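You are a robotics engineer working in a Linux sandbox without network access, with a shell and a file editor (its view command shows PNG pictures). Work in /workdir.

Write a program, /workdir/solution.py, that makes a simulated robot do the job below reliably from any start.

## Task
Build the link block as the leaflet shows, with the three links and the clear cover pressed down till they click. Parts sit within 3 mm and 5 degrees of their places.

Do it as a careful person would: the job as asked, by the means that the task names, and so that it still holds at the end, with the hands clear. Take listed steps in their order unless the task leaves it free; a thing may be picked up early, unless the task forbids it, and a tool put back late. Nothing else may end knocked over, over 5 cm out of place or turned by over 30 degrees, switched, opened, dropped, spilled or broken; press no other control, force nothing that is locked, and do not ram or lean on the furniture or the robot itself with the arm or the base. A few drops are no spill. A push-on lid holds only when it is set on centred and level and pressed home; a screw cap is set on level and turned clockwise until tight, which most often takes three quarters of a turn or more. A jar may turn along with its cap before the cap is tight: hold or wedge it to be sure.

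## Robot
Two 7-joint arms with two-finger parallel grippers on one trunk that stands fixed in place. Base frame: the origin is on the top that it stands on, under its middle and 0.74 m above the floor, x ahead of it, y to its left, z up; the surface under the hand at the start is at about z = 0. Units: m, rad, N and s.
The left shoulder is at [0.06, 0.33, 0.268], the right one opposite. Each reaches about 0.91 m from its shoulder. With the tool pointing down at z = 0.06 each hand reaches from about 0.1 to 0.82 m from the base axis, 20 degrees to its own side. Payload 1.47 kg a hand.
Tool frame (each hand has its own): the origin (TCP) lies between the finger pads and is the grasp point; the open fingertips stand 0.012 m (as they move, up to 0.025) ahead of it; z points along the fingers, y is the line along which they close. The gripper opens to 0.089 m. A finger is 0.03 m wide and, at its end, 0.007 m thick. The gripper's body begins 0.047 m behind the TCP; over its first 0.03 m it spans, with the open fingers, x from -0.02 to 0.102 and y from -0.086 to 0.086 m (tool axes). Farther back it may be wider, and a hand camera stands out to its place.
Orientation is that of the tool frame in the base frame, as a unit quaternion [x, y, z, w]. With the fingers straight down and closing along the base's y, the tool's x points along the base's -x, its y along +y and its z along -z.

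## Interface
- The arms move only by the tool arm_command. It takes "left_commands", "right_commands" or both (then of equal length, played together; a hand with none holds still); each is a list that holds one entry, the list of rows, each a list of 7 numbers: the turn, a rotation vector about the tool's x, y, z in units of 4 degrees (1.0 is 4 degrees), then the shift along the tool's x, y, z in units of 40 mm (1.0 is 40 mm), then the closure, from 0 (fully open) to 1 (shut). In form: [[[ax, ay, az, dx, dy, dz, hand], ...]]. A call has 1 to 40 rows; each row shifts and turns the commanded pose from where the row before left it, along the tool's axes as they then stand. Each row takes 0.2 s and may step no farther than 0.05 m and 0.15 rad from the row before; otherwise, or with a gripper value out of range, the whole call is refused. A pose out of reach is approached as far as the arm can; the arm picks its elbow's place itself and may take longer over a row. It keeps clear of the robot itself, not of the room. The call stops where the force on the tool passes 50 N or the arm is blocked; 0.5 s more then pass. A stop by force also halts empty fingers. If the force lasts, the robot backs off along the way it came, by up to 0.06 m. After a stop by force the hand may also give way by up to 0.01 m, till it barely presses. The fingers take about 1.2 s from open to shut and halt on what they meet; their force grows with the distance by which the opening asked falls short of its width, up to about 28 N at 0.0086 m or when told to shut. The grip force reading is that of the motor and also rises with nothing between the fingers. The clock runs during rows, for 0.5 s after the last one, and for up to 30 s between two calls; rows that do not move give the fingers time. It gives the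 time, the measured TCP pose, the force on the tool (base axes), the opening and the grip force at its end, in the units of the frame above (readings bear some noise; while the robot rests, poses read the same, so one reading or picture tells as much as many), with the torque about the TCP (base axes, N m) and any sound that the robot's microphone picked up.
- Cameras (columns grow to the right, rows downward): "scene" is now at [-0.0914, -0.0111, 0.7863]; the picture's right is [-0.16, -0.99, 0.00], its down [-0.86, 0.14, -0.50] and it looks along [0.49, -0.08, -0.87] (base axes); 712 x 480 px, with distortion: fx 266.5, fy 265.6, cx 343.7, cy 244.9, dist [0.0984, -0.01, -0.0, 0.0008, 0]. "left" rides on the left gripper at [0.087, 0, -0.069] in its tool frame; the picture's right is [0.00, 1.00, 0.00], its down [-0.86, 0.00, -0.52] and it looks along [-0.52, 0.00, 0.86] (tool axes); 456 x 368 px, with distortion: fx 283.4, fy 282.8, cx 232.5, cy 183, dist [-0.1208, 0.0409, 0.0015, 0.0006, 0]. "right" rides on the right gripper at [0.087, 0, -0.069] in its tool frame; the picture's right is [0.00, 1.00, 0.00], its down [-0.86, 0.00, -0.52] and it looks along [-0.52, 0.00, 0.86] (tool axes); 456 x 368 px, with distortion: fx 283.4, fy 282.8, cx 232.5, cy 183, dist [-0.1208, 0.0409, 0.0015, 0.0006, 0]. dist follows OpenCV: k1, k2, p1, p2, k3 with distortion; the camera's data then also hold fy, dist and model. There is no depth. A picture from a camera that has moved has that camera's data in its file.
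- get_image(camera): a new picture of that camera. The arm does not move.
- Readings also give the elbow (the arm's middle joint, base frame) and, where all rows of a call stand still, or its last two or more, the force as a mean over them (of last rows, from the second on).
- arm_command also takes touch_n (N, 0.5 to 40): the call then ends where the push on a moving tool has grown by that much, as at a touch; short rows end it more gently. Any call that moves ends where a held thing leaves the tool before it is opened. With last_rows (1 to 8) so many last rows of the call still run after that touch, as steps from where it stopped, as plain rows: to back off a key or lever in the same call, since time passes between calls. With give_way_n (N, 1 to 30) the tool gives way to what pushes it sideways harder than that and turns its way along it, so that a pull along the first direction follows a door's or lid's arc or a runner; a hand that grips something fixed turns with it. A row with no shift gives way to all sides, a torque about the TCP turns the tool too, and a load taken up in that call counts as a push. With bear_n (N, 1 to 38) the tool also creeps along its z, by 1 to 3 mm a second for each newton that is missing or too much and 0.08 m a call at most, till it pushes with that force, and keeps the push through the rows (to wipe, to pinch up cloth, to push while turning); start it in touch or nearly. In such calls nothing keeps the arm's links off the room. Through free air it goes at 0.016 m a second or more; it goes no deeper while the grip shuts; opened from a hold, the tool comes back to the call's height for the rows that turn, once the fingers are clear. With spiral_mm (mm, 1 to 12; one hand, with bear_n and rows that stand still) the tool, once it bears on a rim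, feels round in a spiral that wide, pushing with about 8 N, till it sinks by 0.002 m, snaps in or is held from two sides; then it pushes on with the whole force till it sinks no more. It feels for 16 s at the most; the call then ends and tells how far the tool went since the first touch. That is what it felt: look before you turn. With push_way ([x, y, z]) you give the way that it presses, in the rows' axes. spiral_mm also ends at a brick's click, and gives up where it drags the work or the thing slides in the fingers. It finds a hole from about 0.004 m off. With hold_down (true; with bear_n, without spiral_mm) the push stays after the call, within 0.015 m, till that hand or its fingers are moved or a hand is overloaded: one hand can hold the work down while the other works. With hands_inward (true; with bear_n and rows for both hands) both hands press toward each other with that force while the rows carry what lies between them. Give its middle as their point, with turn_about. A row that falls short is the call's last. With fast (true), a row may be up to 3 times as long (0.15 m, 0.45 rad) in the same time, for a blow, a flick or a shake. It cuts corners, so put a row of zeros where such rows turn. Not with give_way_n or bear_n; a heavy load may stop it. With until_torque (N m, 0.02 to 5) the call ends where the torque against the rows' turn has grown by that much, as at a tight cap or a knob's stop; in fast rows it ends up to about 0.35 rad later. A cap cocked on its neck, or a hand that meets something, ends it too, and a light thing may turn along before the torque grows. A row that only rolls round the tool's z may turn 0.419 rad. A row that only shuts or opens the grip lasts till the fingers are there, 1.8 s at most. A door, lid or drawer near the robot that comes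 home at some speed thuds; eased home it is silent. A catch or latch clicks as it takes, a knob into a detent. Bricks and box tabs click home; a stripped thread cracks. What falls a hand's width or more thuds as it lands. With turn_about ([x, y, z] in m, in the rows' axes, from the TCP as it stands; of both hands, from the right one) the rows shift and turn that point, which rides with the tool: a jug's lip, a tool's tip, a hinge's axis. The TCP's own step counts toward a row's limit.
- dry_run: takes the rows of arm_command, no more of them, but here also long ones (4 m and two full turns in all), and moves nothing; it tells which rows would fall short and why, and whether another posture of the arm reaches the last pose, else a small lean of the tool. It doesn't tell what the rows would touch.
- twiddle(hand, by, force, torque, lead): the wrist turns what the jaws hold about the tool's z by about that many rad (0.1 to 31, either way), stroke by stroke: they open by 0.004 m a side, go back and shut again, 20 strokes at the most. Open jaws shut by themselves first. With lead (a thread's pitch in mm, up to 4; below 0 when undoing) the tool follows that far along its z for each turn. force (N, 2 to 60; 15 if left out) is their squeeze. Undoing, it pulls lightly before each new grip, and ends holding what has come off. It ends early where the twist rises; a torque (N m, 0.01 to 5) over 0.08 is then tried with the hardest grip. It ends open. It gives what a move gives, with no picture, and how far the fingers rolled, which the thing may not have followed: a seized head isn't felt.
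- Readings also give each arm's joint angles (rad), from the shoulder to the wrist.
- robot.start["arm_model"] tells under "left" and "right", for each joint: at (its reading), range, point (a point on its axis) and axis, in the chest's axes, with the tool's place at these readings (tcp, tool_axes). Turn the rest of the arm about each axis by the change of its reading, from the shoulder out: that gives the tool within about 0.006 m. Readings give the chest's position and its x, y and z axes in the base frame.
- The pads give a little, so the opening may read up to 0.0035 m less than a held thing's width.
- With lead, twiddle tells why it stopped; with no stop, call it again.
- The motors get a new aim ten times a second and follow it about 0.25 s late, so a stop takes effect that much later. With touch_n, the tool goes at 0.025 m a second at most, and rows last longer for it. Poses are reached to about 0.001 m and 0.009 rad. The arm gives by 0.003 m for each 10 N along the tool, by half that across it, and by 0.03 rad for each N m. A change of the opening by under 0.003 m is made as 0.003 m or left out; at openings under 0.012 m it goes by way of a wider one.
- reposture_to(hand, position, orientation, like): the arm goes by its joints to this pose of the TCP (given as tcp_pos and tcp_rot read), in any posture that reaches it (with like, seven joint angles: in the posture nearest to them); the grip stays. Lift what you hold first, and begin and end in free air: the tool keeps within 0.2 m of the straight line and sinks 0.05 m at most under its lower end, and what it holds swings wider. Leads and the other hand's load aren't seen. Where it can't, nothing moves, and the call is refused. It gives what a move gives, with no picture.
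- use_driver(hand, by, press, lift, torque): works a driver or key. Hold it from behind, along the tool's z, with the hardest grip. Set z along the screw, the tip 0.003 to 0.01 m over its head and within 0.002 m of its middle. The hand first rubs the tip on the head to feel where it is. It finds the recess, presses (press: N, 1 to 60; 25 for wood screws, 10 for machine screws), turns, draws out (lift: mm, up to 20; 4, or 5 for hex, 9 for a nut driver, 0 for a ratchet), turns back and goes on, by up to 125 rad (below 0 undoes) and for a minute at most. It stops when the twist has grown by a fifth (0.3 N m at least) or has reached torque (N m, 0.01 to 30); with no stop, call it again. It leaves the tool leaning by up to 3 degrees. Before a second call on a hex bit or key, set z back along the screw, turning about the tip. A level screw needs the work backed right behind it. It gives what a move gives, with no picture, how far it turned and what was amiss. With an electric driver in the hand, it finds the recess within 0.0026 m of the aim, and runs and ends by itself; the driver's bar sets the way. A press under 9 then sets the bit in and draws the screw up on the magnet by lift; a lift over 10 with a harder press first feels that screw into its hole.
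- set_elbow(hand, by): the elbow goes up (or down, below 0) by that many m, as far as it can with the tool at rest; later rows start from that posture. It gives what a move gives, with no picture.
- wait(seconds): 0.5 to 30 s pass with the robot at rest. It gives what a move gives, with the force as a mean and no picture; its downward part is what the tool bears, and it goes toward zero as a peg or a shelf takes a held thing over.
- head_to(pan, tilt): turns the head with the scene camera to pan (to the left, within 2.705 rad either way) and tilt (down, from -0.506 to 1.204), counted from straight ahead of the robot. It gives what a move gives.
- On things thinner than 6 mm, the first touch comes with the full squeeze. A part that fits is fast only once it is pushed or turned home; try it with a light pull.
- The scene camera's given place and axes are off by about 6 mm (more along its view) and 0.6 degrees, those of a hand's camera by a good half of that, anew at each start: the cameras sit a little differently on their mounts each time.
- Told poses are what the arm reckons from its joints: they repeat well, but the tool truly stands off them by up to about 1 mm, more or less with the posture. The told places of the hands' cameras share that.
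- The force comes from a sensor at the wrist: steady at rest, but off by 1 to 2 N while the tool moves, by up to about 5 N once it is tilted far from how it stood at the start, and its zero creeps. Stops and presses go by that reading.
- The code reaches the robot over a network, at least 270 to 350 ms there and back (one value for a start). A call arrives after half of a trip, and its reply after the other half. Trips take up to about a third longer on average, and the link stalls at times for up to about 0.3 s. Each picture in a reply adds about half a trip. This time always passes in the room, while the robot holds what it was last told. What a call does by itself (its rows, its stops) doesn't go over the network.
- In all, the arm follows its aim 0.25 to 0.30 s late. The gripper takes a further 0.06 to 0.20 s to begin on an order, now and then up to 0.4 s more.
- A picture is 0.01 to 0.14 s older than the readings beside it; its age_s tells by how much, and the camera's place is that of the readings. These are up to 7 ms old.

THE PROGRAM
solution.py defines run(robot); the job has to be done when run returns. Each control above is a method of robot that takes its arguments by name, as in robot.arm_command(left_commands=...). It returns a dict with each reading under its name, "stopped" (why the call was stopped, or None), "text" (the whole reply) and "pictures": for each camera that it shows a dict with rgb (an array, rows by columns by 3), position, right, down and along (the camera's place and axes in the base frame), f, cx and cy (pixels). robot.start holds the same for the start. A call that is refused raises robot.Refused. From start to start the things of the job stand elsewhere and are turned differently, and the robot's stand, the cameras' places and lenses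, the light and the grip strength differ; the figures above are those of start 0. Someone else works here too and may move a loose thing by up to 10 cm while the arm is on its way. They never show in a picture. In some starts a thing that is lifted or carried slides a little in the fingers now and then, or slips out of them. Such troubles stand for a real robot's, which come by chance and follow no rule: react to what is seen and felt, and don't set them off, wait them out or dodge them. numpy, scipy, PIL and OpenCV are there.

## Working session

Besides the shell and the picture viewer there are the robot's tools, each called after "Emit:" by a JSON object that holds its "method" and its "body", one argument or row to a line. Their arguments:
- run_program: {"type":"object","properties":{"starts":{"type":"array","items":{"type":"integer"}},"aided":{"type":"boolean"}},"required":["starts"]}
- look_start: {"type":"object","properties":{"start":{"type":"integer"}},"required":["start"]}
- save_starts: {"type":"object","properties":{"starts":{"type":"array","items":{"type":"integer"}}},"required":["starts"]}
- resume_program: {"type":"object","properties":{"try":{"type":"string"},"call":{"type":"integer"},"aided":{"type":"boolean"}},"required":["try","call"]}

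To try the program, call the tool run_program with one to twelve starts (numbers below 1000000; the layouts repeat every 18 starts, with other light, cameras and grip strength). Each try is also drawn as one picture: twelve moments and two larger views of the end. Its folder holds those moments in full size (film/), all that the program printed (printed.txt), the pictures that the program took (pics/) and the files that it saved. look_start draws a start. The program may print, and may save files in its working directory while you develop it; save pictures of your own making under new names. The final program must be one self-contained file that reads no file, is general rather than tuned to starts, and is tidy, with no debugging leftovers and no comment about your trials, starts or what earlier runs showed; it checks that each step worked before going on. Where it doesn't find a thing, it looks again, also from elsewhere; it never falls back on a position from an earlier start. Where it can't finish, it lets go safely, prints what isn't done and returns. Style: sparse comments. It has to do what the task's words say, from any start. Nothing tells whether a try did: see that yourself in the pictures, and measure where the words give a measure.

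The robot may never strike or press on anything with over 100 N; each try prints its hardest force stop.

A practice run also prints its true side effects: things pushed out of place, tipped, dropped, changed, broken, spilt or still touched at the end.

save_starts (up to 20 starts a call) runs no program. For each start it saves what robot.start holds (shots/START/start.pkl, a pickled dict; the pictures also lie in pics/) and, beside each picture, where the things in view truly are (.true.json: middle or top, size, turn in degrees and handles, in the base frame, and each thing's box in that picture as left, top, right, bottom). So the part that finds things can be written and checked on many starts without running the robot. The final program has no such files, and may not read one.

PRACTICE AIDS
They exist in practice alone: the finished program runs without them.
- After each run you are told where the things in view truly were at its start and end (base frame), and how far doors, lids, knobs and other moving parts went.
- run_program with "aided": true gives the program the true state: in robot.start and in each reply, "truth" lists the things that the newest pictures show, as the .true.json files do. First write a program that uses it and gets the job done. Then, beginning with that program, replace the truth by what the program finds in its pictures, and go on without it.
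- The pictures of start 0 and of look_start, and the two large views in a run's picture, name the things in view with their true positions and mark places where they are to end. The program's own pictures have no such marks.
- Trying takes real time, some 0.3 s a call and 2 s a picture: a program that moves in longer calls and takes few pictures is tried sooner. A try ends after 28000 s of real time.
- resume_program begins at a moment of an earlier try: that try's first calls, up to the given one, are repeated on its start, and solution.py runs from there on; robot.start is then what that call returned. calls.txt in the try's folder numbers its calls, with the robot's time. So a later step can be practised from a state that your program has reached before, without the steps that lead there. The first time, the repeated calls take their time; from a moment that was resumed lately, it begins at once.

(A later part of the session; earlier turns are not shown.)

Emit:
{"method": "run_program", "body": {
  "starts": [202,203,208,210,211,212,1017,1019,1026,1029,1032,1042]
}}

```text
start 202: the program ran to its end; ended at 725 s after 318 calls; force stops 0; side effects: none; picture: runs/029_start202/film.png
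truly, at the start (base frame, m): link block base middle [0.369, 0.011, 0.014], turned -66.0 degrees; large fork terminal middle [0.262, 0.375, 0.029], turned 20.0 degrees; large fork terminal middle [0.262, 0.3, 0.029], turned 21.0 degrees; large fork terminal middle [0.443, 0.327, 0.025], turned 14.0 degrees; large fork terminal middle [0.219, 0.272, 0.025], turned -79.0 degrees; large fork terminal middle [0.217, 0.235, 0.025], turned -132.0 degrees; large fork terminal middle [0.34, 0.161, 0.025], turned -109.0 degrees; blue barrier middle [0.322, -0.245, 0.041], turned -94.0 degrees; blue barrier middle [0.316, -0.335, 0.041], turned -94.0 degrees; copper link middle [0.408, 0.457, 0.007], turned -84.0 degrees; copper link middle [0.27, 0.48, 0.007], turned 112.0 degrees; copper link middle [0.386, 0.225, 0.022], turned -90.0 degrees; clear cover middle [0.457, -0.389, 0.062], turned -25.0 degrees; link block leaflet middle [0.596, -0.022, 0.133], turned -91.0 degrees; black parts board middle [0.371, -0.295, 0.009], turned -94.0 degrees
truly, at the end (base frame, m): link block base middle [0.369, 0.011, 0.014], turned -66.0 degrees; large fork terminal middle [0.41, -0.028, 0.037], turned 24.0 degrees; large fork terminal middle [0.328, 0.05, 0.037], turned 24.0 degrees; large fork terminal middle [0.389, 0.02, 0.037], turned 24.0 degrees; large fork terminal middle [0.349, 0.002, 0.037], turned -156.0 degrees; large fork terminal middle [0.37, -0.045, 0.037], turned -157.0 degrees; large fork terminal middle [0.368, 0.068, 0.037], turned -157.0 degrees; blue barrier middle [0.359, 0.035, 0.049], turned -66.0 degrees; blue barrier middle [0.379, -0.013, 0.049], turned -66.0 degrees; copper link middle [0.39, -0.037, 0.066], turned 114.0 degrees; copper link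 middle [0.369, 0.011, 0.066], turned 114.0 degrees; copper link middle [0.348, 0.059, 0.066], turned -66.0 degrees; clear cover middle [0.369, 0.011, 0.061], turned 114.0 degrees; duster middle [0.321, -0.534, 0.017], its own corners [[0.386, -0.604, 0.001], [0.421, -0.527, 0.009], [0.231, -0.489, 0.001], [0.26, -0.626, 0.001]], 27% lying open; black parts board middle [0.327, 0.302, 0.009], turned -90.0 degrees; black parts board middle [0.369, -0.295, 0.009], turned -94.0 degrees
The link block is built.

start 203: the program ran to its end; ended at 1278 s after 486 calls; force stops 0; side effects: none; picture: runs/029_start203/film.png
truly, at the start (base frame, m): link block base middle [0.282, -0.136, 0.014], turned -80.0 degrees; large fork terminal middle [0.216, 0.162, 0.025], turned -63.0 degrees; large fork terminal middle [0.221, 0.096, 0.025], turned -63.0 degrees; large fork terminal middle [0.262, 0.075, 0.029], turned -84.0 degrees; large fork terminal middle [0.442, 0.16, 0.025], turned 29.0 degrees; large fork terminal middle [0.231, 0.294, 0.025], turned 39.0 degrees; large fork terminal middle [0.346, 0.008, 0.025], turned 74.0 degrees; blue barrier middle [0.294, -0.374, 0.041], turned -90.0 degrees; blue barrier middle [0.293, -0.464, 0.041], turned -90.0 degrees; copper link middle [0.409, 0.305, 0.007], turned 86.0 degrees; copper link middle [0.386, 0.151, 0.022], turned -90.0 degrees; copper link middle [0.386, 0.075, 0.022], turned -90.0 degrees; clear cover middle [0.436, -0.492, 0.062], turned 51.0 degrees; black parts board middle [0.345, -0.42, 0.009], turned -90.0 degrees; black parts board middle [0.33, 0.15, 0.009], turned -90.0 degrees; link block leaflet middle [0.589, -0.112, 0.133], turned -95.0 degrees
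truly, at the end (base frame, m): link block base middle [0.282, -0.136, 0.014], turned -80.0 degrees; large fork terminal middle [0.252, -0.088, 0.037], turned 10.0 degrees; large fork terminal middle [0.295, -0.081, 0.037], turned 10.0 degrees; large fork terminal middle [0.304, -0.132, 0.037], turned -170.0 degrees; large fork terminal middle [0.313, -0.183, 0.037], turned 10.0 degrees; large fork terminal middle [0.261, -0.14, 0.037], turned -170.0 degrees; large fork terminal middle [0.27, -0.191, 0.037], turned -170.0 degrees; blue barrier middle [0.287, -0.162, 0.049], turned -80.0 degrees; blue barrier middle [0.278, -0.11, 0.049], turned -80.0 degrees; copper link middle [0.291, -0.187, 0.066], turned -80.0 degrees; copper link middle [0.274, -0.085, 0.066], turned -80.0 degrees; copper link middle [0.282, -0.136, 0.066], turned -80.0 degrees; clear cover middle [0.282, -0.136, 0.061], turned -80.0 degrees; duster middle [0.321, -0.684, 0.017], its own corners [[0.385, -0.753, 0.001], [0.421, -0.677, 0.009], [0.231, -0.639, 0.001], [0.26, -0.776, 0.001]], 27% lying open; black parts board middle [0.345, -0.42, 0.009], turned -90.0 degrees
terminal: the left hand did not get where it should: stopped in row 1 (left hand): the held thing left the tool; the commanded pose is now the measured one
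terminal: the left hand did not get where it should: stopped in row 1 (left hand): the held thing left the tool; the commanded pose is now the measured one
terminal: the left arm was stopped: stopped (left hand): the held thing left the tool; the commanded pose is now the measured one
The link block is built.

start 208: the program ran to its end; ended at 1115 s after 468 calls; force stops 0; side effects: none; picture: runs/029_start208/film.png
truly, at the start (base frame, m): link block base middle [0.347, 0.018, 0.014], turned -49.0 degrees; large fork terminal middle [0.437, 0.159, 0.025], turned 2.0 degrees; large fork terminal middle [0.218, 0.263, 0.025], turned 36.0 degrees; large fork terminal middle [0.316, 0.3, 0.029], turned 109.0 degrees; large fork terminal middle [0.316, 0.225, 0.029], turned -132.0 degrees; blue barrier middle [0.315, -0.213, 0.041], turned -101.0 degrees; blue barrier middle [0.298, -0.302, 0.041], turned -101.0 degrees; copper link middle [0.418, 0.452, 0.007], turned 88.0 degrees; copper link middle [0.254, 0.166, 0.018], turned -95.0 degrees; copper link middle [0.386, 0.225, 0.022], turned -90.0 degrees; clear cover middle [0.442, -0.314, 0.062], turned 143.0 degrees; link block leaflet middle [0.612, 0.024, 0.133], turned -87.0 degrees; black parts board middle [0.33, 0.3, 0.009], turned -90.0 degrees; black parts board middle [0.357, -0.268, 0.009], turned -101.0 degrees
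truly, at the end (base frame, m): link block base middle [0.264, 0.025, 0.014], turned -50.0 degrees; large fork terminal middle [0.247, 0.011, 0.037], turned 41.0 degrees; large fork terminal middle [0.247, 0.079, 0.037], turned 40.0 degrees; large fork terminal middle [0.314, 0.0, 0.037], turned 40.0 degrees; large fork terminal middle [0.213, 0.051, 0.037], turned -140.0 degrees; large fork terminal middle [0.28, 0.039, 0.037], turned 40.0 degrees; large fork terminal middle [0.28, -0.029, 0.037], turned 40.0 degrees; blue barrier middle [0.247, 0.045, 0.049], turned -50.0 degrees; blue barrier middle [0.28, 0.006, 0.049], turned 130.0 degrees; copper link middle [0.264, 0.025, 0.066], turned -50.0 degrees; copper link middle [0.297, -0.015, 0.066], turned -50.0 degrees; copper link middle [0.23, 0.065, 0.066], turned -50.0 degrees; clear cover middle [0.264, 0.025, 0.061], turned -50.0 degrees; duster middle [0.321, -0.533, 0.016], its own corners [[0.385, -0.603, 0.001], [0.421, -0.527, 0.009], [0.233, -0.489, 0.001], [0.26, -0.626, 0.001]], 28% lying open; black parts board middle [0.327, 0.3, 0.009], turned -90.0 degrees; black parts board middle [0.357, -0.268, 0.009], turned -101.0 degrees
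terminal: the base does not show clearly
terminal: the left hand did not get where it should: stopped in row 6 (left hand): the held thing left the tool; the commanded pose is now the measured one
terminal: the left hand did not get where it should: stopped in row 1 (left hand): the held thing left the tool; the commanded pose is now the measured one
The link block is built.

start 210: the program ran to its end; ended at 852 s after 353 calls; force stops 0; side effects: none; picture: runs/029_start210/film.png
truly, at the start (base frame, m): link block base middle [0.321, -0.111, 0.014], turned 54.0 degrees; large fork terminal middle [0.212, 0.275, 0.029], turned 20.0 degrees; large fork terminal middle [0.166, 0.234, 0.025], turned -90.0 degrees; large fork terminal middle [0.172, 0.194, 0.025], turned 78.0 degrees; large fork terminal middle [0.266, 0.275, 0.029], turned -167.0 degrees; large fork terminal middle [0.317, 0.341, 0.025], turned -43.0 degrees; large fork terminal middle [0.389, 0.216, 0.025], turned -175.0 degrees; blue barrier middle [0.255, -0.328, 0.041], turned -97.0 degrees; blue barrier middle [0.245, -0.418, 0.041], turned -97.0 degrees; copper link middle [0.336, 0.275, 0.022], turned -90.0 degrees; copper link middle [0.336, 0.201, 0.022], turned -90.0 degrees; copper link middle [0.336, 0.126, 0.022], turned -90.0 degrees; clear cover middle [0.355, -0.387, 0.071], turned -97.0 degrees; link block leaflet middle [0.538, -0.142, 0.133], turned -90.0 degrees; black parts board middle [0.28, 0.2, 0.009], turned -90.0 degrees; black parts board middle [0.302, -0.38, 0.009], turned -97.0 degrees
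truly, at the end (base frame, m): link block base middle [0.321, -0.111, 0.014], turned 54.0 degrees; large fork terminal middle [0.308, -0.166, 0.037], turned 144.0 degrees; large fork terminal middle [0.369, -0.082, 0.037], turned -36.0 degrees; large fork terminal middle [0.338, -0.124, 0.037], turned 144.0 degrees; large fork terminal middle [0.333, -0.056, 0.037], turned 144.0 degrees; large fork terminal middle [0.303, -0.098, 0.037], turned -36.0 degrees; large fork terminal middle [0.272, -0.141, 0.037], turned 145.0 degrees; blue barrier middle [0.306, -0.133, 0.049], turned -126.0 degrees; blue barrier middle [0.336, -0.09, 0.049], turned -126.0 degrees; copper link middle [0.29, -0.154, 0.066], turned -126.0 degrees; copper link middle [0.321, -0.111, 0.066], turned -126.0 degrees; copper link middle [0.351, -0.069, 0.066], turned -126.0 degrees; clear cover middle [0.321, -0.111, 0.061], turned -126.0 degrees; duster middle [0.271, -0.634, 0.017], its own corners [[0.335, -0.704, 0.001], [0.371, -0.627, 0.009], [0.181, -0.589, 0.001], [0.21, -0.726, 0.001]], 27% lying open; black parts board middle [0.301, -0.38, 0.009], turned -97.0 degrees; door lever middle [0.722, 0.712, 0.281], turned to -0.0 degrees (shut 0.0, open 40.0)
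truly, parts that move: door lever turns from 0 (shut) to 40 (open) degrees: -0 at the start, -0 to -0 on the way, -0 at the end
The link block is built.

start 211: the program ran to its end; ended at 859 s after 369 calls; force stops 0; side effects: none; picture: runs/029_start211/film.png
truly, at the start (base frame, m): link block base middle [0.273, -0.194, 0.014], turned -156.0 degrees; large fork terminal middle [0.169, -0.004, 0.025], turned 64.0 degrees; large fork terminal middle [0.212, 0.1, 0.029], turned 21.0 degrees; large fork terminal middle [0.226, -0.044, 0.025], turned 72.0 degrees; large fork terminal middle [0.392, 0.151, 0.025], turned -11.0 degrees; large fork terminal middle [0.392, 0.113, 0.025], turned 94.0 degrees; large fork terminal middle [0.389, -0.02, 0.025], turned 63.0 degrees; copper link middle [0.336, 0.176, 0.022], turned -90.0 degrees; copper link middle [0.336, 0.1, 0.022], turned -90.0 degrees; copper link middle [0.384, 0.25, 0.007], turned 86.0 degrees; clear cover middle [0.384, -0.533, 0.062], turned 111.0 degrees; link block leaflet middle [0.549, -0.195, 0.133], turned -94.0 degrees; black parts board middle [0.31, -0.463, 0.009], turned -91.0 degrees; black parts board middle [0.28, 0.1, 0.009], turned -90.0 degrees; duster middle [0.271, -0.734, 0.017], its own corners [[0.335, -0.804, 0.001], [0.371, -0.727, 0.009], [0.181, -0.689, 0.001], [0.21, -0.826, 0.001]], 27% lying open
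truly, at the end (base frame, m): link block base middle [0.273, -0.194, 0.014], turned -156.0 degrees; large fork terminal middle [0.282, -0.215, 0.037], turned -66.0 degrees; large fork terminal middle [0.235, -0.236, 0.037], turned 114.0 degrees; large fork terminal middle [0.33, -0.193, 0.037], turned 115.0 degrees; large fork terminal middle [0.217, -0.196, 0.037], turned -66.0 degrees; large fork terminal middle [0.264, -0.174, 0.037], turned 114.0 degrees; large fork terminal middle [0.312, -0.153, 0.037], turned 114.0 degrees; blue barrier middle [0.249, -0.205, 0.049], turned 24.0 degrees; blue barrier middle [0.297, -0.184, 0.049], turned -156.0 degrees; copper link middle [0.321, -0.173, 0.066], turned -156.0 degrees; copper link middle [0.273, -0.194, 0.066], turned -155.0 degrees; copper link middle [0.226, -0.216, 0.066], turned 24.0 degrees; clear cover middle [0.273, -0.194, 0.061], turned 24.0 degrees; black parts board middle [0.31, -0.463, 0.009], turned -91.0 degrees; duster middle [0.272, -0.733, 0.016], its own corners [[0.335, -0.804, 0.001], [0.371, -0.727, 0.009], [0.185, -0.688, 0.001], [0.21, -0.826, 0.001]], 28% lying open; door lever middle [0.722, 0.612, 0.281], turned to -0.0 degrees (shut 0.0, open 40.0)
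truly, parts that move: door lever turns from 0 (shut) to 40 (open) degrees: -0 at the start, -0 to -0 on the way, -0 at the end
cover: the cover is not where it was
The link block is built.

start 212: the program ran to its end; ended at 994 s after 409 calls; force stops 0; side effects: none; picture: runs/029_start212/film.png
truly, at the start (base frame, m): link block base middle [0.306, -0.051, 0.014], turned -167.0 degrees; large fork terminal middle [0.262, 0.275, 0.029], turned 20.0 degrees; large fork terminal middle [0.442, 0.34, 0.025], turned -60.0 degrees; large fork terminal middle [0.219, 0.123, 0.025], turned -102.0 degrees; large fork terminal middle [0.22, 0.166, 0.025], turned -145.0 degrees; large fork terminal middle [0.341, 0.059, 0.025], turned 41.0 degrees; large fork terminal middle [0.443, 0.106, 0.025], turned 177.0 degrees; blue barrier middle [0.311, -0.35, 0.041], turned -93.0 degrees; blue barrier middle [0.307, -0.44, 0.041], turned -93.0 degrees; copper link middle [0.186, 0.384, 0.007], turned -115.0 degrees; copper link middle [0.455, 0.227, 0.007], turned 6.0 degrees; copper link middle [0.386, 0.126, 0.022], turned -90.0 degrees; clear cover middle [0.412, -0.362, 0.062], turned -78.0 degrees; black parts board middle [0.33, 0.2, 0.009], turned -90.0 degrees; link block leaflet middle [0.57, -0.027, 0.133], turned -90.0 degrees; black parts board middle [0.361, -0.399, 0.009], turned -93.0 degrees
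truly, at the end (base frame, m): link block base middle [0.306, -0.051, 0.014], turned -167.0 degrees; large fork terminal middle [0.25, -0.041, 0.037], turned -77.0 degrees; large fork terminal middle [0.26, -0.084, 0.037], turned -78.0 degrees; blue barrier middle [0.281, -0.056, 0.049], turned -167.0 degrees; blue barrier middle [0.332, -0.044, 0.049], turned -167.0 degrees; copper link middle [0.255, -0.063, 0.066], turned 13.0 degrees; copper link middle [0.306, -0.051, 0.066], turned -167.0 degrees; copper link middle [0.356, -0.039, 0.066], turned -167.0 degrees; clear cover middle [0.306, -0.051, 0.061], turned -167.0 degrees; duster middle [0.321, -0.634, 0.017], its own corners [[0.385, -0.704, 0.001], [0.421, -0.627, 0.009], [0.23, -0.589, 0.001], [0.259, -0.726, 0.001]], 27% lying open; black parts board middle [0.361, -0.399, 0.009], turned -93.0 degrees
terminal: the left hand did not get where it should: stopped in row 2 (left hand): the held thing left the tool; the commanded pose is now the measured one
The link block is built.

start 1017: the program ran to its end; ended at 911 s after 396 calls; force stops 0; side effects: none; picture: runs/029_start1017/film.png
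truly, at the start (base frame, m): link block base middle [0.351, -0.029, 0.014], turned 133.0 degrees; large fork terminal middle [0.262, 0.325, 0.029], turned 20.0 degrees; large fork terminal middle [0.262, 0.25, 0.029], turned 21.0 degrees; large fork terminal middle [0.193, 0.423, 0.025], turned 30.0 degrees; large fork terminal middle [0.219, 0.355, 0.025], turned 146.0 degrees; large fork terminal middle [0.444, 0.285, 0.025], turned 147.0 degrees; large fork terminal middle [0.316, 0.175, 0.029], turned -132.0 degrees; blue barrier middle [0.278, -0.268, 0.041], turned -86.0 degrees; blue barrier middle [0.285, -0.358, 0.041], turned -86.0 degrees; copper link middle [0.386, 0.326, 0.022], turned -90.0 degrees; copper link middle [0.386, 0.251, 0.022], turned -90.0 degrees; copper link middle [0.273, 0.43, 0.018], turned -77.0 degrees; clear cover middle [0.332, -0.428, 0.062], turned 3.0 degrees; link block leaflet middle [0.622, -0.122, 0.133], turned -92.0 degrees; black parts board middle [0.33, 0.25, 0.009], turned -90.0 degrees; black parts board middle [0.333, -0.31, 0.009], turned -86.0 degrees
truly, at the end (base frame, m): link block base middle [0.351, -0.029, 0.014], turned 133.0 degrees; large fork terminal middle [0.403, -0.052, 0.037], turned 43.0 degrees; large fork terminal middle [0.3, -0.006, 0.037], turned 42.0 degrees; large fork terminal middle [0.367, -0.014, 0.037], turned 43.0 degrees; large fork terminal middle [0.332, 0.024, 0.037], turned -137.0 degrees; large fork terminal middle [0.335, -0.044, 0.037], turned -137.0 degrees; large fork terminal middle [0.37, -0.082, 0.037], turned -137.0 degrees; blue barrier middle [0.369, -0.048, 0.049], turned -47.0 degrees; blue barrier middle [0.334, -0.01, 0.049], turned -47.0 degrees; copper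 link middle [0.351, -0.029, 0.066], turned 133.0 degrees; copper link middle [0.386, -0.067, 0.066], turned -47.0 degrees; copper link middle [0.316, 0.009, 0.066], turned 133.0 degrees; clear cover middle [0.351, -0.029, 0.061], turned -47.0 degrees; duster middle [0.321, -0.584, 0.017], its own corners [[0.385, -0.653, 0.001], [0.421, -0.577, 0.009], [0.231, -0.539, 0.001], [0.26, -0.676, 0.001]], 27% lying open; black parts board middle [0.333, -0.31, 0.009], turned -86.0 degrees; black parts board middle [0.328, 0.25, 0.009], turned -90.0 degrees
terminal: the left hand did not get where it should: stopped in row 1 (left hand): the held thing left the tool; the commanded pose is now the measured one
link: the left hand did not get where it should: stopped in row 1 (left hand): the held thing left the tool; the commanded pose is now the measured one
The link block is built.

start 1019: the simulator could not run this start; take another

start 1026: the program ran to its end; ended at 1534 s after 619 calls; force stops 0; side effects: none; picture: runs/029_start1026/film.png
truly, at the start (base frame, m): link block base middle [0.303, -0.146, 0.014], turned -122.0 degrees; large fork terminal middle [0.326, 0.293, 0.025], turned 135.0 degrees; large fork terminal middle [0.355, 0.011, 0.025], turned -170.0 degrees; large fork terminal middle [0.215, 0.164, 0.025], turned -179.0 degrees; large fork terminal middle [0.444, 0.214, 0.025], turned -167.0 degrees; large fork terminal middle [0.316, 0.15, 0.029], turned 109.0 degrees; large fork terminal middle [0.439, 0.322, 0.008], turned -25.0 degrees; blue barrier middle [0.314, -0.384, 0.041], turned -91.0 degrees; blue barrier middle [0.312, -0.474, 0.041], turned -91.0 degrees; copper link middle [0.187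, 0.313, 0.007], turned -77.0 degrees; copper link middle [0.386, 0.151, 0.022], turned -90.0 degrees; copper link middle [0.455, 0.031, 0.007], turned -16.0 degrees; clear cover middle [0.428, -0.476, 0.062], turned 91.0 degrees; black parts board middle [0.33, 0.15, 0.009], turned -90.0 degrees; link block leaflet middle [0.603, -0.146, 0.133], turned -90.0 degrees
truly, at the end (base frame, m): link block base middle [0.303, -0.146, 0.014], turned -121.0 degrees; large fork terminal middle [0.295, -0.202, 0.037], turned 148.0 degrees; large fork terminal middle [0.322, -0.158, 0.037], turned 148.0 degrees; large fork terminal middle [0.312, -0.091, 0.037], turned 149.0 degrees; large fork terminal middle [0.258, -0.179, 0.037], turned -31.0 degrees; large fork terminal middle [0.349, -0.114, 0.037], turned 149.0 degrees; large fork terminal middle [0.285, -0.135, 0.037], turned 147.0 degrees; blue barrier middle [0.317, -0.124, 0.049], turned -121.0 degrees; blue barrier middle [0.29, -0.169, 0.049], turned -122.0 degrees; copper link middle [0.276, -0.191, 0.066], turned 58.0 degrees; copper link middle [0.331, -0.102, 0.066], turned -122.0 degrees; copper link middle [0.303, -0.146, 0.066], turned -121.0 degrees; clear cover middle [0.303, -0.146, 0.061], turned 59.0 degrees; duster middle [0.321, -0.684, 0.017], its own corners [[0.385, -0.753, 0.001], [0.421, -0.677, 0.009], [0.231, -0.639, 0.001], [0.26, -0.776, 0.001]], 27% lying open; black parts board middle [0.364, -0.431, 0.009], turned -92.0 degrees
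terminal: the left hand did not get where it should: stopped in row 1 (left hand): the held thing left the tool; the commanded pose is now the measured one
terminal: the left hand did not get where it should: stopped in row 6 (left hand): the held thing left the tool; the commanded pose is now the measured one
barrier: the right hand did not get where it should: stopped in row 6 (right hand): the held thing left the tool; the commanded pose is now the measured one
The link block is built.

start 1029: the program ran to its end; ended at 1130 s after 457 calls; force stops 0; side effects: none; picture: runs/029_start1029/film.png
truly, at the start (base frame, m): link block base middle [0.253, -0.088, 0.014], turned -113.0 degrees; large fork terminal middle [0.212, 0.275, 0.029], turned 20.0 degrees; large fork terminal middle [0.161, 0.06, 0.025], turned 54.0 degrees; large fork terminal middle [0.344, 0.344, 0.025], turned -157.0 degrees; large fork terminal middle [0.167, 0.292, 0.025], turned -89.0 degrees; large fork terminal middle [0.395, 0.338, 0.025], turned 45.0 degrees; large fork terminal middle [0.266, 0.125, 0.029], turned -132.0 degrees; blue barrier middle [0.228, -0.324, 0.041], turned -90.0 degrees; blue barrier middle [0.228, -0.414, 0.041], turned -90.0 degrees; copper link middle [0.147, 0.236, 0.007], turned -178.0 degrees; copper link middle [0.336, 0.201, 0.022], turned -90.0 degrees; copper link middle [0.336, 0.126, 0.022], turned -90.0 degrees; clear cover middle [0.448, -0.299, 0.054], turned 115.0 degrees; link block leaflet middle [0.559, -0.031, 0.133], turned -91.0 degrees; black parts board middle [0.28, 0.2, 0.009], turned -90.0 degrees; black parts board middle [0.28, -0.37, 0.009], turned -90.0 degrees
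truly, at the end (base frame, m): link block base middle [0.253, -0.088, 0.014], turned -113.0 degrees; large fork terminal middle [0.233, -0.079, 0.037], turned -24.0 degrees; large fork terminal middle [0.294, -0.049, 0.037], turned 156.0 degrees; large fork terminal middle [0.212, -0.127, 0.037], turned -24.0 degrees; large fork terminal middle [0.254, -0.032, 0.037], turned -23.0 degrees; blue barrier middle [0.243, -0.111, 0.049], turned -113.0 degrees; blue barrier middle [0.264, -0.064, 0.049], turned -113.0 degrees; copper link middle [0.232, -0.136, 0.066], turned 66.0 degrees; copper link middle [0.253, -0.088, 0.066], turned -113.0 degrees; copper link middle [0.274, -0.04, 0.066], turned -114.0 degrees; clear cover middle [0.253, -0.088, 0.061], turned -113.0 degrees; duster middle [0.271, -0.634, 0.017], its own corners [[0.335, -0.704, 0.001], [0.371, -0.627, 0.009], [0.179, -0.589, 0.001], [0.209, -0.726, 0.001]], 28% lying open; black parts board middle [0.28, -0.37, 0.009], turned -90.0 degrees
link: the left hand did not get where it should: stopped in row 1 (left hand): the held thing left the tool; the commanded pose is now the measured one
link: the fingers did not close right on the link
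The link block is built.

start 1032: the program ran to its end; ended at 703 s after 310 calls; force stops 0; side effects: none; picture: runs/029_start1032/film.png
truly, at the start (base frame, m): link block base middle [0.236, 0.032, 0.014], turned 28.0 degrees; large fork terminal middle [0.168, 0.191, 0.025], turned 90.0 degrees; large fork terminal middle [0.266, 0.375, 0.029], turned -167.0 degrees; large fork terminal middle [0.271, 0.156, 0.025], turned -15.0 degrees; large fork terminal middle [0.166, 0.269, 0.025], turned 167.0 degrees; blue barrier middle [0.238, -0.257, 0.041], turned -86.0 degrees; blue barrier middle [0.244, -0.346, 0.041], turned -86.0 degrees; copper link middle [0.336, 0.376, 0.022], turned -90.0 degrees; copper link middle [0.336, 0.301, 0.022], turned -90.0 degrees; copper link middle [0.404, 0.213, 0.007], turned 170.0 degrees; clear cover middle [0.385, -0.347, 0.062], turned -156.0 degrees; link block leaflet middle [0.548, -0.006, 0.133], turned -88.0 degrees; black parts board middle [0.28, 0.3, 0.009], turned -90.0 degrees
truly, at the end (base frame, m): link block base middle [0.236, 0.031, 0.014], turned 28.0 degrees; large fork terminal middle [0.293, 0.037, 0.037], turned 118.0 degrees; large fork terminal middle [0.272, 0.076, 0.037], turned 118.0 degrees; large fork terminal middle [0.226, 0.051, 0.037], turned 117.0 degrees; large fork terminal middle [0.18, 0.027, 0.037], turned -62.0 degrees; large fork terminal middle [0.201, -0.012, 0.037], turned 118.0 degrees; blue barrier middle [0.214, 0.02, 0.049], turned -152.0 degrees; blue barrier middle [0.259, 0.044, 0.049], turned -152.0 degrees; copper link middle [0.236, 0.031, 0.066], turned -152.0 degrees; copper link middle [0.19, 0.007, 0.066], turned -152.0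 degrees; copper link middle [0.282, 0.056, 0.066], turned 28.0 degrees; clear cover middle [0.236, 0.031, 0.061], turned -152.0 degrees; duster middle [0.271, -0.534, 0.017], its own corners [[0.335, -0.604, 0.001], [0.371, -0.527, 0.009], [0.181, -0.489, 0.001], [0.21, -0.626, 0.001]], 27% lying open; black parts board middle [0.293, -0.299, 0.009], turned -86.0 degrees; black parts board middle [0.279, 0.299, 0.009], turned -90.0 degrees
The link block is built.

start 1042: the program ran to its end; ended at 722 s after 332 calls; force stops 0; side effects: none; picture: runs/029_start1042/film.png
truly, at the start (base frame, m): link block base middle [0.183, -0.108, 0.014], turned -165.0 degrees; large fork terminal middle [0.232, 0.295, 0.025], turned 89.0 degrees; large fork terminal middle [0.343, 0.192, 0.025], turned -145.0 degrees; large fork terminal middle [0.121, 0.036, 0.025], turned -83.0 degrees; large fork terminal middle [0.268, 0.292, 0.025], turned 136.0 degrees; large fork terminal middle [0.17, 0.006, 0.025], turned 12.0 degrees; large fork terminal middle [0.343, 0.28, 0.025], turned 148.0 degrees; blue barrier middle [0.19, -0.345, 0.041], turned -90.0 degrees; blue barrier middle [0.19, -0.435, 0.041], turned -90.0 degrees; copper link middle [0.224, -0.004, 0.007], turned -89.0 degrees; copper link middle [0.107, 0.164, 0.007], turned -9.0 degrees; copper link middle [0.286, 0.074, 0.022], turned -90.0 degrees; clear cover middle [0.322, -0.44, 0.062], turned -2.0 degrees; link block leaflet middle [0.509, -0.062, 0.133], turned -93.0 degrees; black parts board middle [0.23, 0.15, 0.009], turned -90.0 degrees; black parts board middle [0.242, -0.391, 0.009], turned -90.0 degrees
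truly, at the end (base frame, m): link block base middle [0.183, -0.108, 0.014], turned -166.0 degrees; large fork terminal middle [0.127, -0.1, 0.037], turned 104.0 degrees; large fork terminal middle [0.138, -0.142, 0.037], turned -76.0 degrees; large fork terminal middle [0.228, -0.074, 0.037], turned -76.0 degrees; large fork terminal middle [0.178, -0.087, 0.037], turned 104.0 degrees; large fork terminal middle [0.239, -0.116, 0.037], turned -76.0 degrees; blue barrier middle [0.208, -0.102, 0.049], turned 14.0 degrees; blue barrier middle [0.158, -0.114, 0.049], turned 14.0 degrees; copper link middle [0.183, -0.108, 0.066], turned -166.0 degrees; copper link middle [0.133, -0.121, 0.066], turned 14.0 degrees; copper link middle [0.233, -0.095, 0.066], turned -166.0 degrees; clear cover middle [0.183, -0.108, 0.061], turned -166.0 degrees; duster middle [0.221, -0.684, 0.017], its own corners [[0.285, -0.754, 0.001], [0.321, -0.677, 0.009], [0.131, -0.639, 0.001], [0.16, -0.776, 0.001]], 27% lying open; black parts board middle [0.242, -0.392, 0.009], turned -90.0 degrees; door lever middle [0.672, 0.662, 0.281], turned to -0.0 degrees (shut 0.0, open 40.0)
truly, parts that move: door lever turns from 0 (shut) to 40 (open) degrees: -0 at the start, -0 to -0 on the way, -0 at the end
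The link block is built.
```

```bash
cd /workdir; cat dev/mc2.py; cat dev/t2.sh; sed -n '1,22p' runs/029_start208/notes.txt | sed 's/np.float64//g' | cut -c1-200
```

```text
# Monte Carlo of parts that rest on or beside the base
exec(open('/workdir/dev/mc.py').read().rsplit('if __name__',1)[0])
D=pickle.load(open('/workdir/dev/drops.pkl','rb'))
def scene(seed,kinds):
    rng=np.random.default_rng(seed); DD=[d for d in D if d[0] in kinds]
    while True:
        n=int(rng.integers(18)); k,Q=DD[rng.integers(len(DD))]; kind=STEPS[k].kind; T=things_of(n)
        base=[t for t in T if t.kind is BASE][0]; furn=[t for t in T if t.kind in(BOARD,LEAFLET)]
        if rng.random()<.5: base.pose=base.pose@turn('z',180)
        p=base.pose@Q
        if clearance(carried([p],kind.filling),np.array([b for t in furn for b in t.blocks]),-1)[0]>-0.002: break
    f=Fake(n); j=FakeJob(Logged(f)); j.fake=f; j.T=T; j.used=[]; j.stale=False; j.base=base; j.furniture=furn
    later={s.kind for s in STEPS[k+1:]}; j.loose=[t for t in T if t.kind in later]; j.fitted=STEPS[:k]
    for t in j.loose: t.doubtful=False
    j.loose.append(Thing(kind,p,False))
    return j,k,f'{seed} L{n} k{k} {kind.name} mid {(apply(Q,kind.middle)*1000).round().astype(int).tolist()} up {Q[2,:3].round(1).tolist()}'
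if __name__=='__main__':
    for seed in list(eval(sys.argv[2]))[int(sys.argv[1])::2]:
        _NOTES=open(f'notes_mc{sys.argv[1]}.txt','w')
        j,k,d=scene(seed,eval(sys.argv[3])); t=time.time()
        for a in j.arms: a.move(raised(a.aim,0.05)); j.park(a)
        try: ok=j.fit_one()
        except KeyboardInterrupt: ok=False
        print('OK  ' if ok else 'FAIL',d,'cpu %.0f'%(time.time()-t),' '.join(j.used)[:100],j.fake.bad[:1] or '',flush=True)
export OMP_NUM_THREADS=1; f=$1; shift; python $f 0 "$@" > /tmp/o0 2>&1 & python $f 1 "$@" > /tmp/o1 2>&1; wait; cat /tmp/o0 /tmp/o1
30/78 calibrated right [ 0.   3.1 -1.4] [-0.01, 0.28, 0.35] 3 0.76
37/99 calibrated left [ 3.1 -0.3  0.1] [-0.12, 0.22, 0.19] 3 0.78
37/99 label -1.66
37/99   base (0.2 0.0 0.0|0.0 0.0 0.0) 0.76
37/99 survey [('t', (1.53), [315.0, 226.0, 29.0], 0), ('t', (1.52), [436.0, 160.0, 25.0], 0), ('t', (1.52), [314.0, 300.0, 29.0], 0), ('t', (1.48), [234.0, 442.0, 25.0], 0), ('t', (1.48), [217.0, 264.
37/99 take terminal left T16+ [315. 226.  29.]
41/137   part (0.4 -0.1 0.0|0.0 0.0 1.2) 1.6
44/142   grip w 16.0 (-0.4 -0.8 -1.1|0.0 0.0 -0.2) [0.  0.2 0.3]
47/146   base (-34.6 38.6 0.0|0.0 0.0 0.5) 0.11
47/146 TROUBLE the base does not show clearly 
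57/172 TROUBLE the left hand did not get where it should: stopped in row 6 (left hand): the held thing left the tool; the commanded pose is now the measured one 
81/223   base (-83.2 7.3 0.0|0.0 0.0 -1.2) 0.74
81/223 survey [('t', (1.54), [314.0, 301.0, 29.0], 0), ('t', (1.52), [436.0, 159.0, 25.0], 0), ('t', (1.48), [234.0, 441.0, 29.0], 0), ('t', (1.45), [217.0, 264.0, 25.0], 0), ('t', (1.38), [218.0, 372
81/223 take terminal left T16+ [436. 159.  25.]
85/262   part (-0.2 0.1 0.0|0.0 0.0 0.2) 1.51
88/269   grip w 16.4 (0.7 -0.1 -0.0|0.0 -0.1 0.3) [ 0.2 -0.2 -0.1]
91/272   base (-0.1 -0.5 0.0|0.0 0.0 0.0) 0.61
93/276   above (-0.3 0.5 0.3|-0.0 0.1 -0.3)
94/278   touch -0.4 (-0.2 -0.9 -0.4|0.1 0.2 0.1) [0.  0.3 0.4]
97/282   base (0.3 -0.1 0.0|0.0 0.0 -0.0) 0.63
97/282   seated (-0.0 -0.0 -0.1|0.0 0.0 1.5) 1.42
97/282 take terminal left T16- [314. 301.  29.]
```

```bash
cd /workdir && cat dev/fake.py
```

```text
import os,sys,json,glob,time,pickle
os.makedirs('/workdir/tmp/fake',exist_ok=True); os.chdir('/workdir/tmp/fake')
exec(compile(open('/workdir/solution.py').read(),'/workdir/solution.py','exec'))
KINDS={'link block base':BASE,'black parts board':BOARD,'large fork terminal':TERMINAL,'copper link':LINK,'blue barrier':BARRIER,'clear cover':COVER,'link block leaflet':LEAFLET}
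def layout(s):
    if os.path.exists('/workdir/dev/layouts.pkl'): return pickle.load(open('/workdir/dev/layouts.pkl','rb'))[s]
def make():
    out={}
    for s in range(18):
        T=[]
        for f in sorted(glob.glob(f'/workdir/shots/{s}/pics/*.true.json')):
            j=json.load(open(f)); T+=j if isinstance(j,list) else j.get('things',j)
        for f in glob.glob('/workdir/runs/007*/data.pkl')+glob.glob('/workdir/runs/013*/data.pkl'):
            if int(f.split('start')[1].split('/')[0])%18==s: T+=pickle.load(open(f,'rb'))['truth']
        U=[]
        for t in T:
            if 'centre' in t and not any(t['name']==u['name'] and np.linalg.norm(np.subtract(t['centre'],u['centre']))<0.005 for u in U): U.append(t)
        out[s]=U
    pickle.dump(out,open('/workdir/dev/layouts.pkl','wb'))
def things_of(s,rng=None):
    out=[]
    for t in layout(s):
        if t['name'] not in KINDS: continue
        k=KINDS[t['name']]; tilt=t.get('tilt',0); yaw=t['yaw']
        if rng is not None and k in (TERMINAL,) : yaw=rng.uniform(0,360)
        R=np.eye(4) if tilt<10 else turn('y',tilt) if k is LINK else turn('x',tilt)
        out.append(Thing(k,flat(*t['centre'],yaw)@R@shift(*-k.middle)))
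    return out
class Fake:
    class Refused(Exception): pass
    def __init__(s,n):
        s.start=pickle.load(open(f'/workdir/shots/{n}/start.pkl','rb')); s.t=0; s.grip=0
        s.A={h:Arm(s,h) for h in('left','right')}; s.swings=0; s.bad=[]
        for a in s.A.values(): a.pose=a.aim=a.chain(a.joints)[0][0]
        s.start.update(s.reply())
    def reply(s):
        r=dict(stopped=None,text='',time_s=s.t)
        for h,a in s.A.items():
            P=a.chain(a.joints)[0][0]
            r.update({h+'_tcp_pos':P[:3,3].tolist(),h+'_tcp_rot':Rotation.from_matrix(P[:3,:3]).as_quat().tolist(),h+'_joint angles':a.joints.tolist(),h+'_gripper_width':a.width,h+'_ft_force':[0,0,0],h+'_ft_torque':[0,0,0]})
        return r
    def arm_command(s,left_commands=None,right_commands=None,**kw):
        a=s.A['left' if left_commands else 'right']
        for row in (left_commands or right_commands)[0]:
            assert np.linalg.norm(row[3:6])*0.04<=0.05 and np.radians(np.linalg.norm(row[:3])*4)<=0.15
            a.aim=a.aim@shift(*np.array(row[3:6])*0.04)@spin(np.radians(np.array(row[:3])*4))
            j,ok=a.solve(a.aim,a.joints,8); a.joints=j[0]
            if not ok[0] or a.slack(a.joints)<0: s.bad.append((_STATE['n'],a.name,a.joints.round(2).tolist()))
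            a.width=s.grip if row[6]==1 else FULL_WIDTH*(1-row[6]); s.t+=0.2
        s.t+=0.9
        r=s.reply()
        if 'bear_n' in kw: r['heard']='snap'
        if 'touch_n' in kw and getattr(s,'touch',0): r['stopped']='touch'
        return r
    def reposture_to(s,hand,position,orientation,like):
        a=s.A[hand]; a.aim=shift(*position); a.aim[:3,:3]=Rotation.from_quat(orientation).as_matrix()
        s.t+=2+abs(a.joints-like).max(); a.joints=a.solve(a.aim,like,8)[0][0]; s.swings+=1
        return s.reply()
class FakeJob(Job):
    def survey(s):
        s.stale=False
        if s.base: return
        s.calibrated=True
        s.base=[t for t in s.T if t.kind is BASE][0]; s.furniture=[t for t in s.T if t.kind in(BOARD,LEAFLET)]; s.loose=[t for t in s.T if t.kind in RESTS]
        for t in s.loose: t.doubtful=t.kind is COVER
        for arm in s.arms[::-1]:
            s.park(arm.other); n=len(s.look_around(arm,s.base.middle,0.13,heading(s.base.pose[:3,1])))
            if n<3: print('   few base views',arm.name,n)
    def check_part(s,*a): pass
    check_base=check_swing=check_part
    def check_seated(s,*a): return True
    def drag(s,arm,path,*a):
        p=min(s.loose,key=lambda t:np.linalg.norm(t.middle[:2]-path[1][:2,3])); s.used.append('drag'); s.fake.grip=0; s.fake.touch=True
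        Job.drag(s,arm,path,*a); s.fake.touch=False; p.pose=path[2]@inverse(path[1])@p.pose
    def close_on(s,arm,part,grip):
        s.fake.grip=grip.width; s.used.append(f'{part.kind.name[0]}{arm.name[0].upper()}:{grip.tag}'); Job.close_on(s,arm,part,grip)
    def advance(s,step):
        if not s.holder() and not any(t.kind is step.kind for t in s.loose): s.used.append('-'); return True
        return Job.advance(s,step)
    def tick_off(s,step):
        Job.tick_off(s,step)
        if getattr(s,'one',0): raise StopIteration
    def fit_one(s):
        s.one=1
        try: s.build()
        except StopIteration: return True
        return False
    def neighbours(s,parts):
        s.nb=Job.neighbours(s,parts); return s.nb
    def fetch(s,step):
        try: Job.fetch(s,step)
        except Trouble as e:
            s.used.append('!'+str(e)[:12])
            if s.used.count('!'+str(e)[:12])>2: raise KeyboardInterrupt
            raise
import builtins
def print(*a,**k):
    if 'file' in k or not str(a[0]).startswith(('The link','Not fitted')): builtins.print(*a,**k)
import types
Arm.look=lambda s:types.SimpleNamespace(pose=s.pose@CAMERA_MOUNT,arm=s)
def HOOK(*a): return bool(os.environ.get("HOOK"))
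def refine(*a,**k): pass
def support(*a,**k): return (1,1)
def identify(part,*a): return 2,part.pose
def quality(*a,**k): return 1
def best_fit(kind,starts,*a,**k): return (0 if k else 1),starts[2]
def go(n,seed=None):
    global _NOTES
    _NOTES=open(f'notes{n}.txt','w'); _STATE['n']=0
    f=Fake(n); j=FakeJob(Logged(f)); j.fake=f; j.T=things_of(n,None if seed is None else np.random.default_rng(seed+n)); j.used=[]
    t=time.time(); j.run()
    print(n,'cpu %.0f sim %.0f swings %d'%(time.time()-t,f.t,f.swings),'OK' if len(j.fitted)==12 else 'FAILED',' '.join(u for u in j.used if not re.match(r'[tlb].:T',u))[:150],f.bad[:2],flush=True)
if __name__=='__main__':
    if not os.path.exists('/workdir/dev/layouts.pkl'): make()
    ns=eval(sys.argv[2]) if len(sys.argv)>2 else range(18)
    for n in list(ns)[int(sys.argv[1])::2]: go(n,int(sys.argv[3]) if len(sys.argv)>3 else None)
```

```bash
cd /workdir && sed -i 's/raise StopIteration/raise SystemExit/; s/except StopIteration: return True/except SystemExit: return True/' dev/fake.py; for s in 1026 203; do grep -vE "^\S+ +(base|above|seated|grip|part|touch|swing|bears|offered) " runs/029_start$s/notes.txt | sed 's/np.float64//g' | cut -c1-190; echo; done
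```

```text
30/72 calibrated right [-2.  -2.1 -1.8] [-0.19, 0.03, 0.04] 3 0.61
37/89 calibrated left [ 2.2 -2.9  3. ] [0.04, 0.12, 0.2] 3 0.78
37/89 label -2.67
37/89 survey [('t', (1.51), [356.0, 10.0, 25.0], 0), ('t', (1.49), [317.0, 150.0, 29.0], 0), ('t', (1.47), [327.0, 293.0, 25.0], 0), ('t', (1.44), [216.0, 163.0, 25.0], 0), ('t', (1.43), [44
37/89 take terminal left T16- [317. 150.  29.]
54/153 take terminal left T16+ [444. 214.  25.]
62/167 TROUBLE the left hand did not get where it should: stopped in row 1 (left hand): the held thing left the tool; the commanded pose is now the measured one 
86/224 survey [('t', (1.48), [355.0, 10.0, 25.0], 0), ('t', (1.46), [326.0, 293.0, 25.0], 0), ('t', (1.44), [216.0, 163.0, 25.0], 0), ('t?', (1.2), [471.0, 183.0, 7.0], 90), ('t?', (1.14), [
92/272 inspect 3
92/272 take terminal right T16- [355.  10.  25.]
105/297   press -0.5 [-7.8 -1.6 14.3] 
109/301 take terminal left T16+ [326. 293.  25.]
128/335 take terminal left T16+/-15 [216. 163.  25.]
150/374   examined terminal 3 1.33 ('(0.2 0.3 0.9|-1.0 -1.1 -1.0)', [471.0, 183.0, 8.0], [0.02, 1.0, 0.02])
150/374 take terminal left S14+ [471. 183.   8.]
157/390 meeting cost 1.14 grip T16- [360. 150. 140.] [0.0, -0.71, -0.71]
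158/392 TROUBLE the left hand did not get where it should: stopped in row 6 (left hand): the held thing left the tool; the commanded pose is now the measured one 
182/445 survey [('t?', (1.18), [385.0, 58.0, 25.0], 90), ('t?', (1.17), [439.0, 322.0, 7.0], 90), ('l?', (1.46), [188.0, 312.0, 7.0], 90), ('l?', (1.44), [456.0, 29.0, 7.0], 90), ('l', (1.23
188/487 inspect 3
195/505   examined terminal 3 1.3 ('(2.5 -0.4 1.1|1.3 0.3 4.2)', [440.0, 322.0, 9.0], [0.02, 1.0, 0.02])
195/505 take terminal left T14+/-30o12 [440. 322.   9.]
217/556   examined terminal 3 1.44 ('(-4.6 2.7 2.2|-0.2 2.7 -5.5)', [383.0, 60.0, 27.0], [-1.0, 0.04, -0.02])
217/556 take terminal left S14+ [383.  60.  27.]
224/575 meeting cost 1.61 grip T16- [360. 150. 140.] [0.0, -0.71, -0.71]
243/614   press 2.4 [-0.7 -4.  13.3] 
253/637 inspect 3
253/637 take link left T14+ [386. 148.  22.]
267/672   press -0.2 [-7.1  8.7 21.5] snap
276/687   examined link 3 1.41 ('(-0.3 1.4 0.0|-0.0 0.0 -0.2)', [456.0, 31.0, 7.0], [-1.0, 0.0, 0.0])
276/687 take link left S62+ [456.  31.   7.]
283/708 meeting cost 1.53 grip T14+ [360. 150. 140.] [0.0, -0.71, -0.71]
302/748   press 3.0 [-8.9 -5.2 23.7] snap
313/769   examined link 3 1.33 ('(-0.1 0.5 0.0|-0.0 0.0 0.3)', [188.0, 313.0, 7.0], [-1.0, 0.0, 0.0])
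313/769 take link left S62-/30 [188. 313.   7.]
320/784 meeting cost 1.74 grip T14- [360. 150. 140.] [0.0, -0.87, -0.5]
338/827   press -0.3 [-9.6 -3.  22. ] snap
341/832 take barrier right T4+ [ 312. -476.   41.]
376/914   load (-1.3 -0.1 6.1|-0.0 -0.7 -0.0) 1.37 0
404/981   load (-0.6 -0.1 -0.4|-0.0 -0.4 0.0) 1.29 0
426/1038 set down right [ 440.2 -199.8   94.2] [-0.0, 0.02, -1.0]
437/1063   examined barrier 3 1.45 ('(-10.5 -0.9 0.7|125.4 0.8 128.9)', [467.0, -201.0, 2.0], [1.0, 0.01, 0.03])
437/1063 take barrier right T4- [ 315. -385.   41.]
446/1082 TROUBLE the right hand did not get where it should: stopped in row 6 (right hand): the held thing left the tool; the commanded pose is now the measured one 
471/1144 survey [('b?', (1.49), [321.0, -291.0, 16.0], 108), ('b?', (1.28), [464.0, -200.0, 7.0], 80), ('c?', (1.5), [427.0, -479.0, 62.0], 90)]
477/1180 inspect 3
483/1201   examined barrier 3 1.41 ('(-17.9 68.4 -22.8|-2.4 -57.6 -170.2)', [321.0, -291.0, 16.0], [-0.95, -0.09, 0.31])
483/1201 take barrier right S68- [ 321. -291.   16.]
490/1220 meeting cost 2.20 grip T4+ [360. 150. 140.] [0.0, 0.71, -0.71]
522/1301   press -0.6 [-7.8  6.2 14. ] 
532/1316   examined barrier 3 1.34 ('(0.4 -0.4 0.0|0.0 0.0 0.3)', [318.0, -124.0, 49.0], [0.0, 0.0, 1.0])
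541/1346   examined barrier 3 1.42 ('(-37.0 35.1 -0.9|119.2 126.9 17.7)', [467.0, -201.0, 1.0], [1.0, 0.01, 0.03])
541/1346 take barrier right S68- [ 467. -201.    1.]
548/1366 meeting cost 2.19 grip T4+ [360. 150. 140.] [0.0, 0.71, -0.7]
575/1432 inspect 3
581/1450   examined cover 3 1.29 ('(-0.2 0.5 -1.2|0.1 -0.5 0.2)', [427.0, -478.0, 61.0], [0.0, 1.0, 0.01])
581/1450 take cover right T27-/55 [ 427. -478.   61.]
589/1470 set down right [ 363.5 -425.9  130.8] [0.01, -0.83, -0.56]
591/1476 set down right [ 363.4 -427.3  131.5] [0.0, -0.76, -0.64]
602/1495   examined cover 3 1.17 ('(-2.5 -1.5 1.1|-0.6 0.6 0.7)', [363.0, -435.0, 71.0], [-0.01, -0.01, 1.0])
602/1495 take cover right T27+ [ 363. -435.   71.]
615/1526   press 0.8 [-6.  -0.5 19.5] snap

30/75 calibrated right [-2.2  0.4 -3.8] [0.15, 0.31, -0.09] 3 0.8
38/101 calibrated left [-1.  -3.3 -4.6] [0.14, 0.36, 0.45] 3 0.81
38/101 label -1.73
38/101 survey [('t', (1.6), [231.0, 294.0, 25.0], 0), ('t', (1.57), [262.0, 75.0, 29.0], 0), ('t', (1.56), [442.0, 160.0, 25.0], 0), ('t', (1.54), [221.0, 96.0, 25.0], 0), ('t', (1.54), [216
38/101 take terminal left T16- [221.  96.  25.]
53/168 take terminal left T16+ [262.  75.  29.]
68/195 take terminal left T16+ [442. 160.  25.]
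85/226 take terminal left T16+ [346.   8.  25.]
92/239 TROUBLE the left hand did not get where it should: stopped in row 1 (left hand): the held thing left the tool; the commanded pose is now the measured one 
116/297 survey [('t', (1.61), [231.0, 294.0, 25.0], 0), ('t', (1.53), [216.0, 161.0, 25.0], 0), ('t?', (1.13), [318.0, -4.0, 7.0], 90), ('l?', (1.55), [410.0, 304.0, 7.0], 90), ('l', (1.36),
122/342 inspect 3
122/342 take terminal left T16-/15 [216. 161.  25.]
139/382 take terminal left T16+/30 [231. 294.  25.]
148/396 TROUBLE the left hand did not get where it should: stopped in row 1 (left hand): the held thing left the tool; the commanded pose is now the measured one 
173/458 survey [('t?', (1.22), [263.0, 309.0, 7.0], 90), ('t?', (1.21), [318.0, -4.0, 7.0], 90), ('l?', (1.55), [409.0, 304.0, 7.0], 90), ('l', (1.34), [386.0, 151.0, 22.0], 0), ('l', (1.33)
179/498 inspect 3
186/517   examined terminal 3 1.45 ('(0.1 0.7 0.0|-0.0 0.0 -1.5)', [263.0, 309.0, 7.0], [-1.0, 0.0, -0.0])
186/517 take terminal left S16+n[-6, 0, 31] [263. 309.   7.]
193/547 set down left [292.1 367.1  47.9] [-0.5, -0.5, -0.7]
204/576   examined terminal 3 1.55 ('(0.5 -0.3 -0.0|0.0 -0.0 179.3)', [276.0, 350.0, 25.0], [0.0, 0.0, 1.0])
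204/576 take terminal left T16-/-15 [276. 350.  25.]
212/594 TROUBLE the left arm was stopped: stopped (left hand): the held thing left the tool; the commanded pose is now the measured one 
239/655 survey [('t?', (1.29), [310.0, 373.0, 7.0], 90), ('t?', (1.22), [318.0, -4.0, 7.0], 90), ('l?', (1.56), [409.0, 304.0, 7.0], 90), ('l', (1.36), [386.0, 151.0, 22.0], 0), ('l', (1.34)
245/699 inspect 3
252/725   examined terminal 3 1.37 ('(0.4 -0.6 -0.0|0.0 -0.0 0.5)', [310.0, 372.0, 7.0], [-0.0, 1.0, 0.0])
252/725 take terminal left S14+/15 [310. 372.   7.]
259/744 meeting cost 1.17 grip T16- [360. 150. 140.] [0.0, -0.61, -0.79]
284/802   examined terminal 3 1.36 ('(-0.8 -1.4 0.0|0.0 0.0 -2.5)', [317.0, -4.0, 7.0], [-1.0, 0.0, -0.0])
284/802 take terminal right S50-n[7, 8, 25] [317.  -4.   7.]
291/840 set down right [ 447.5 -200.    22.9] [0.0, -0.0, -1.0]
302/866   examined terminal 3 1.33 ('(0.7 1.1 0.0|0.0 -0.0 -0.0)', [441.0, -199.0, 7.0], [-1.0, 0.0, -0.0])
302/866 take terminal right S14+ [ 441. -199.    7.]
309/885 meeting cost 1.33 grip T16+ [360. 150. 140.] [0.0, 0.71, -0.71]
326/925   press 4.1 [-3.7  2.6  5.1] 
337/952 inspect 3
337/952 take link left T14+ [386. 151.  22.]
352/987   press -0.0 [-3.9 10.5 21.9] snap
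355/992 take link left T14+ [386.  74.  22.]
368/1016   press 4.4 [-4.  10.5 22.6] snap
377/1031   examined link 3 1.42 ('(-0.3 -0.3 0.0|-0.0 0.0 -0.4)', [409.0, 304.0, 7.0], [-1.0, 0.0, 0.0])
377/1031 take link left S62+ [409. 304.   7.]
384/1048 meeting cost 1.53 grip T14+ [360. 150. 140.] [0.0, -0.71, -0.71]
401/1086   press 0.7 [-9.8 -9.6 23.1] snap
404/1091 take barrier right T4+ [ 293. -462.   41.]
420/1125 take barrier right T4+ [ 294. -374.   41.]
441/1162 inspect 3
448/1182   examined cover 3 1.56 ('(-0.5 -0.1 -0.7|0.1 -0.2 0.1)', [436.0, -492.0, 61.0], [-0.0, 1.0, 0.0])
448/1182 take cover right T27-/55 [ 436. -492.   61.]
456/1203 set down right [ 345.7 -411.6  131.6] [-0.0, -0.83, -0.56]
458/1209 set down right [ 346.2 -415.1  132.3] [-0.01, -0.76, -0.65]
469/1230   examined cover 3 1.31 ('(0.4 -1.7 0.8|-0.1 0.2 -0.2)', [346.0, -422.0, 71.0], [-0.0, -0.0, 1.0])
469/1230 take cover right T27- [ 346. -422.   71.]
482/1267   press 7.0 [-7.6 -8.2 20.7] snap
```

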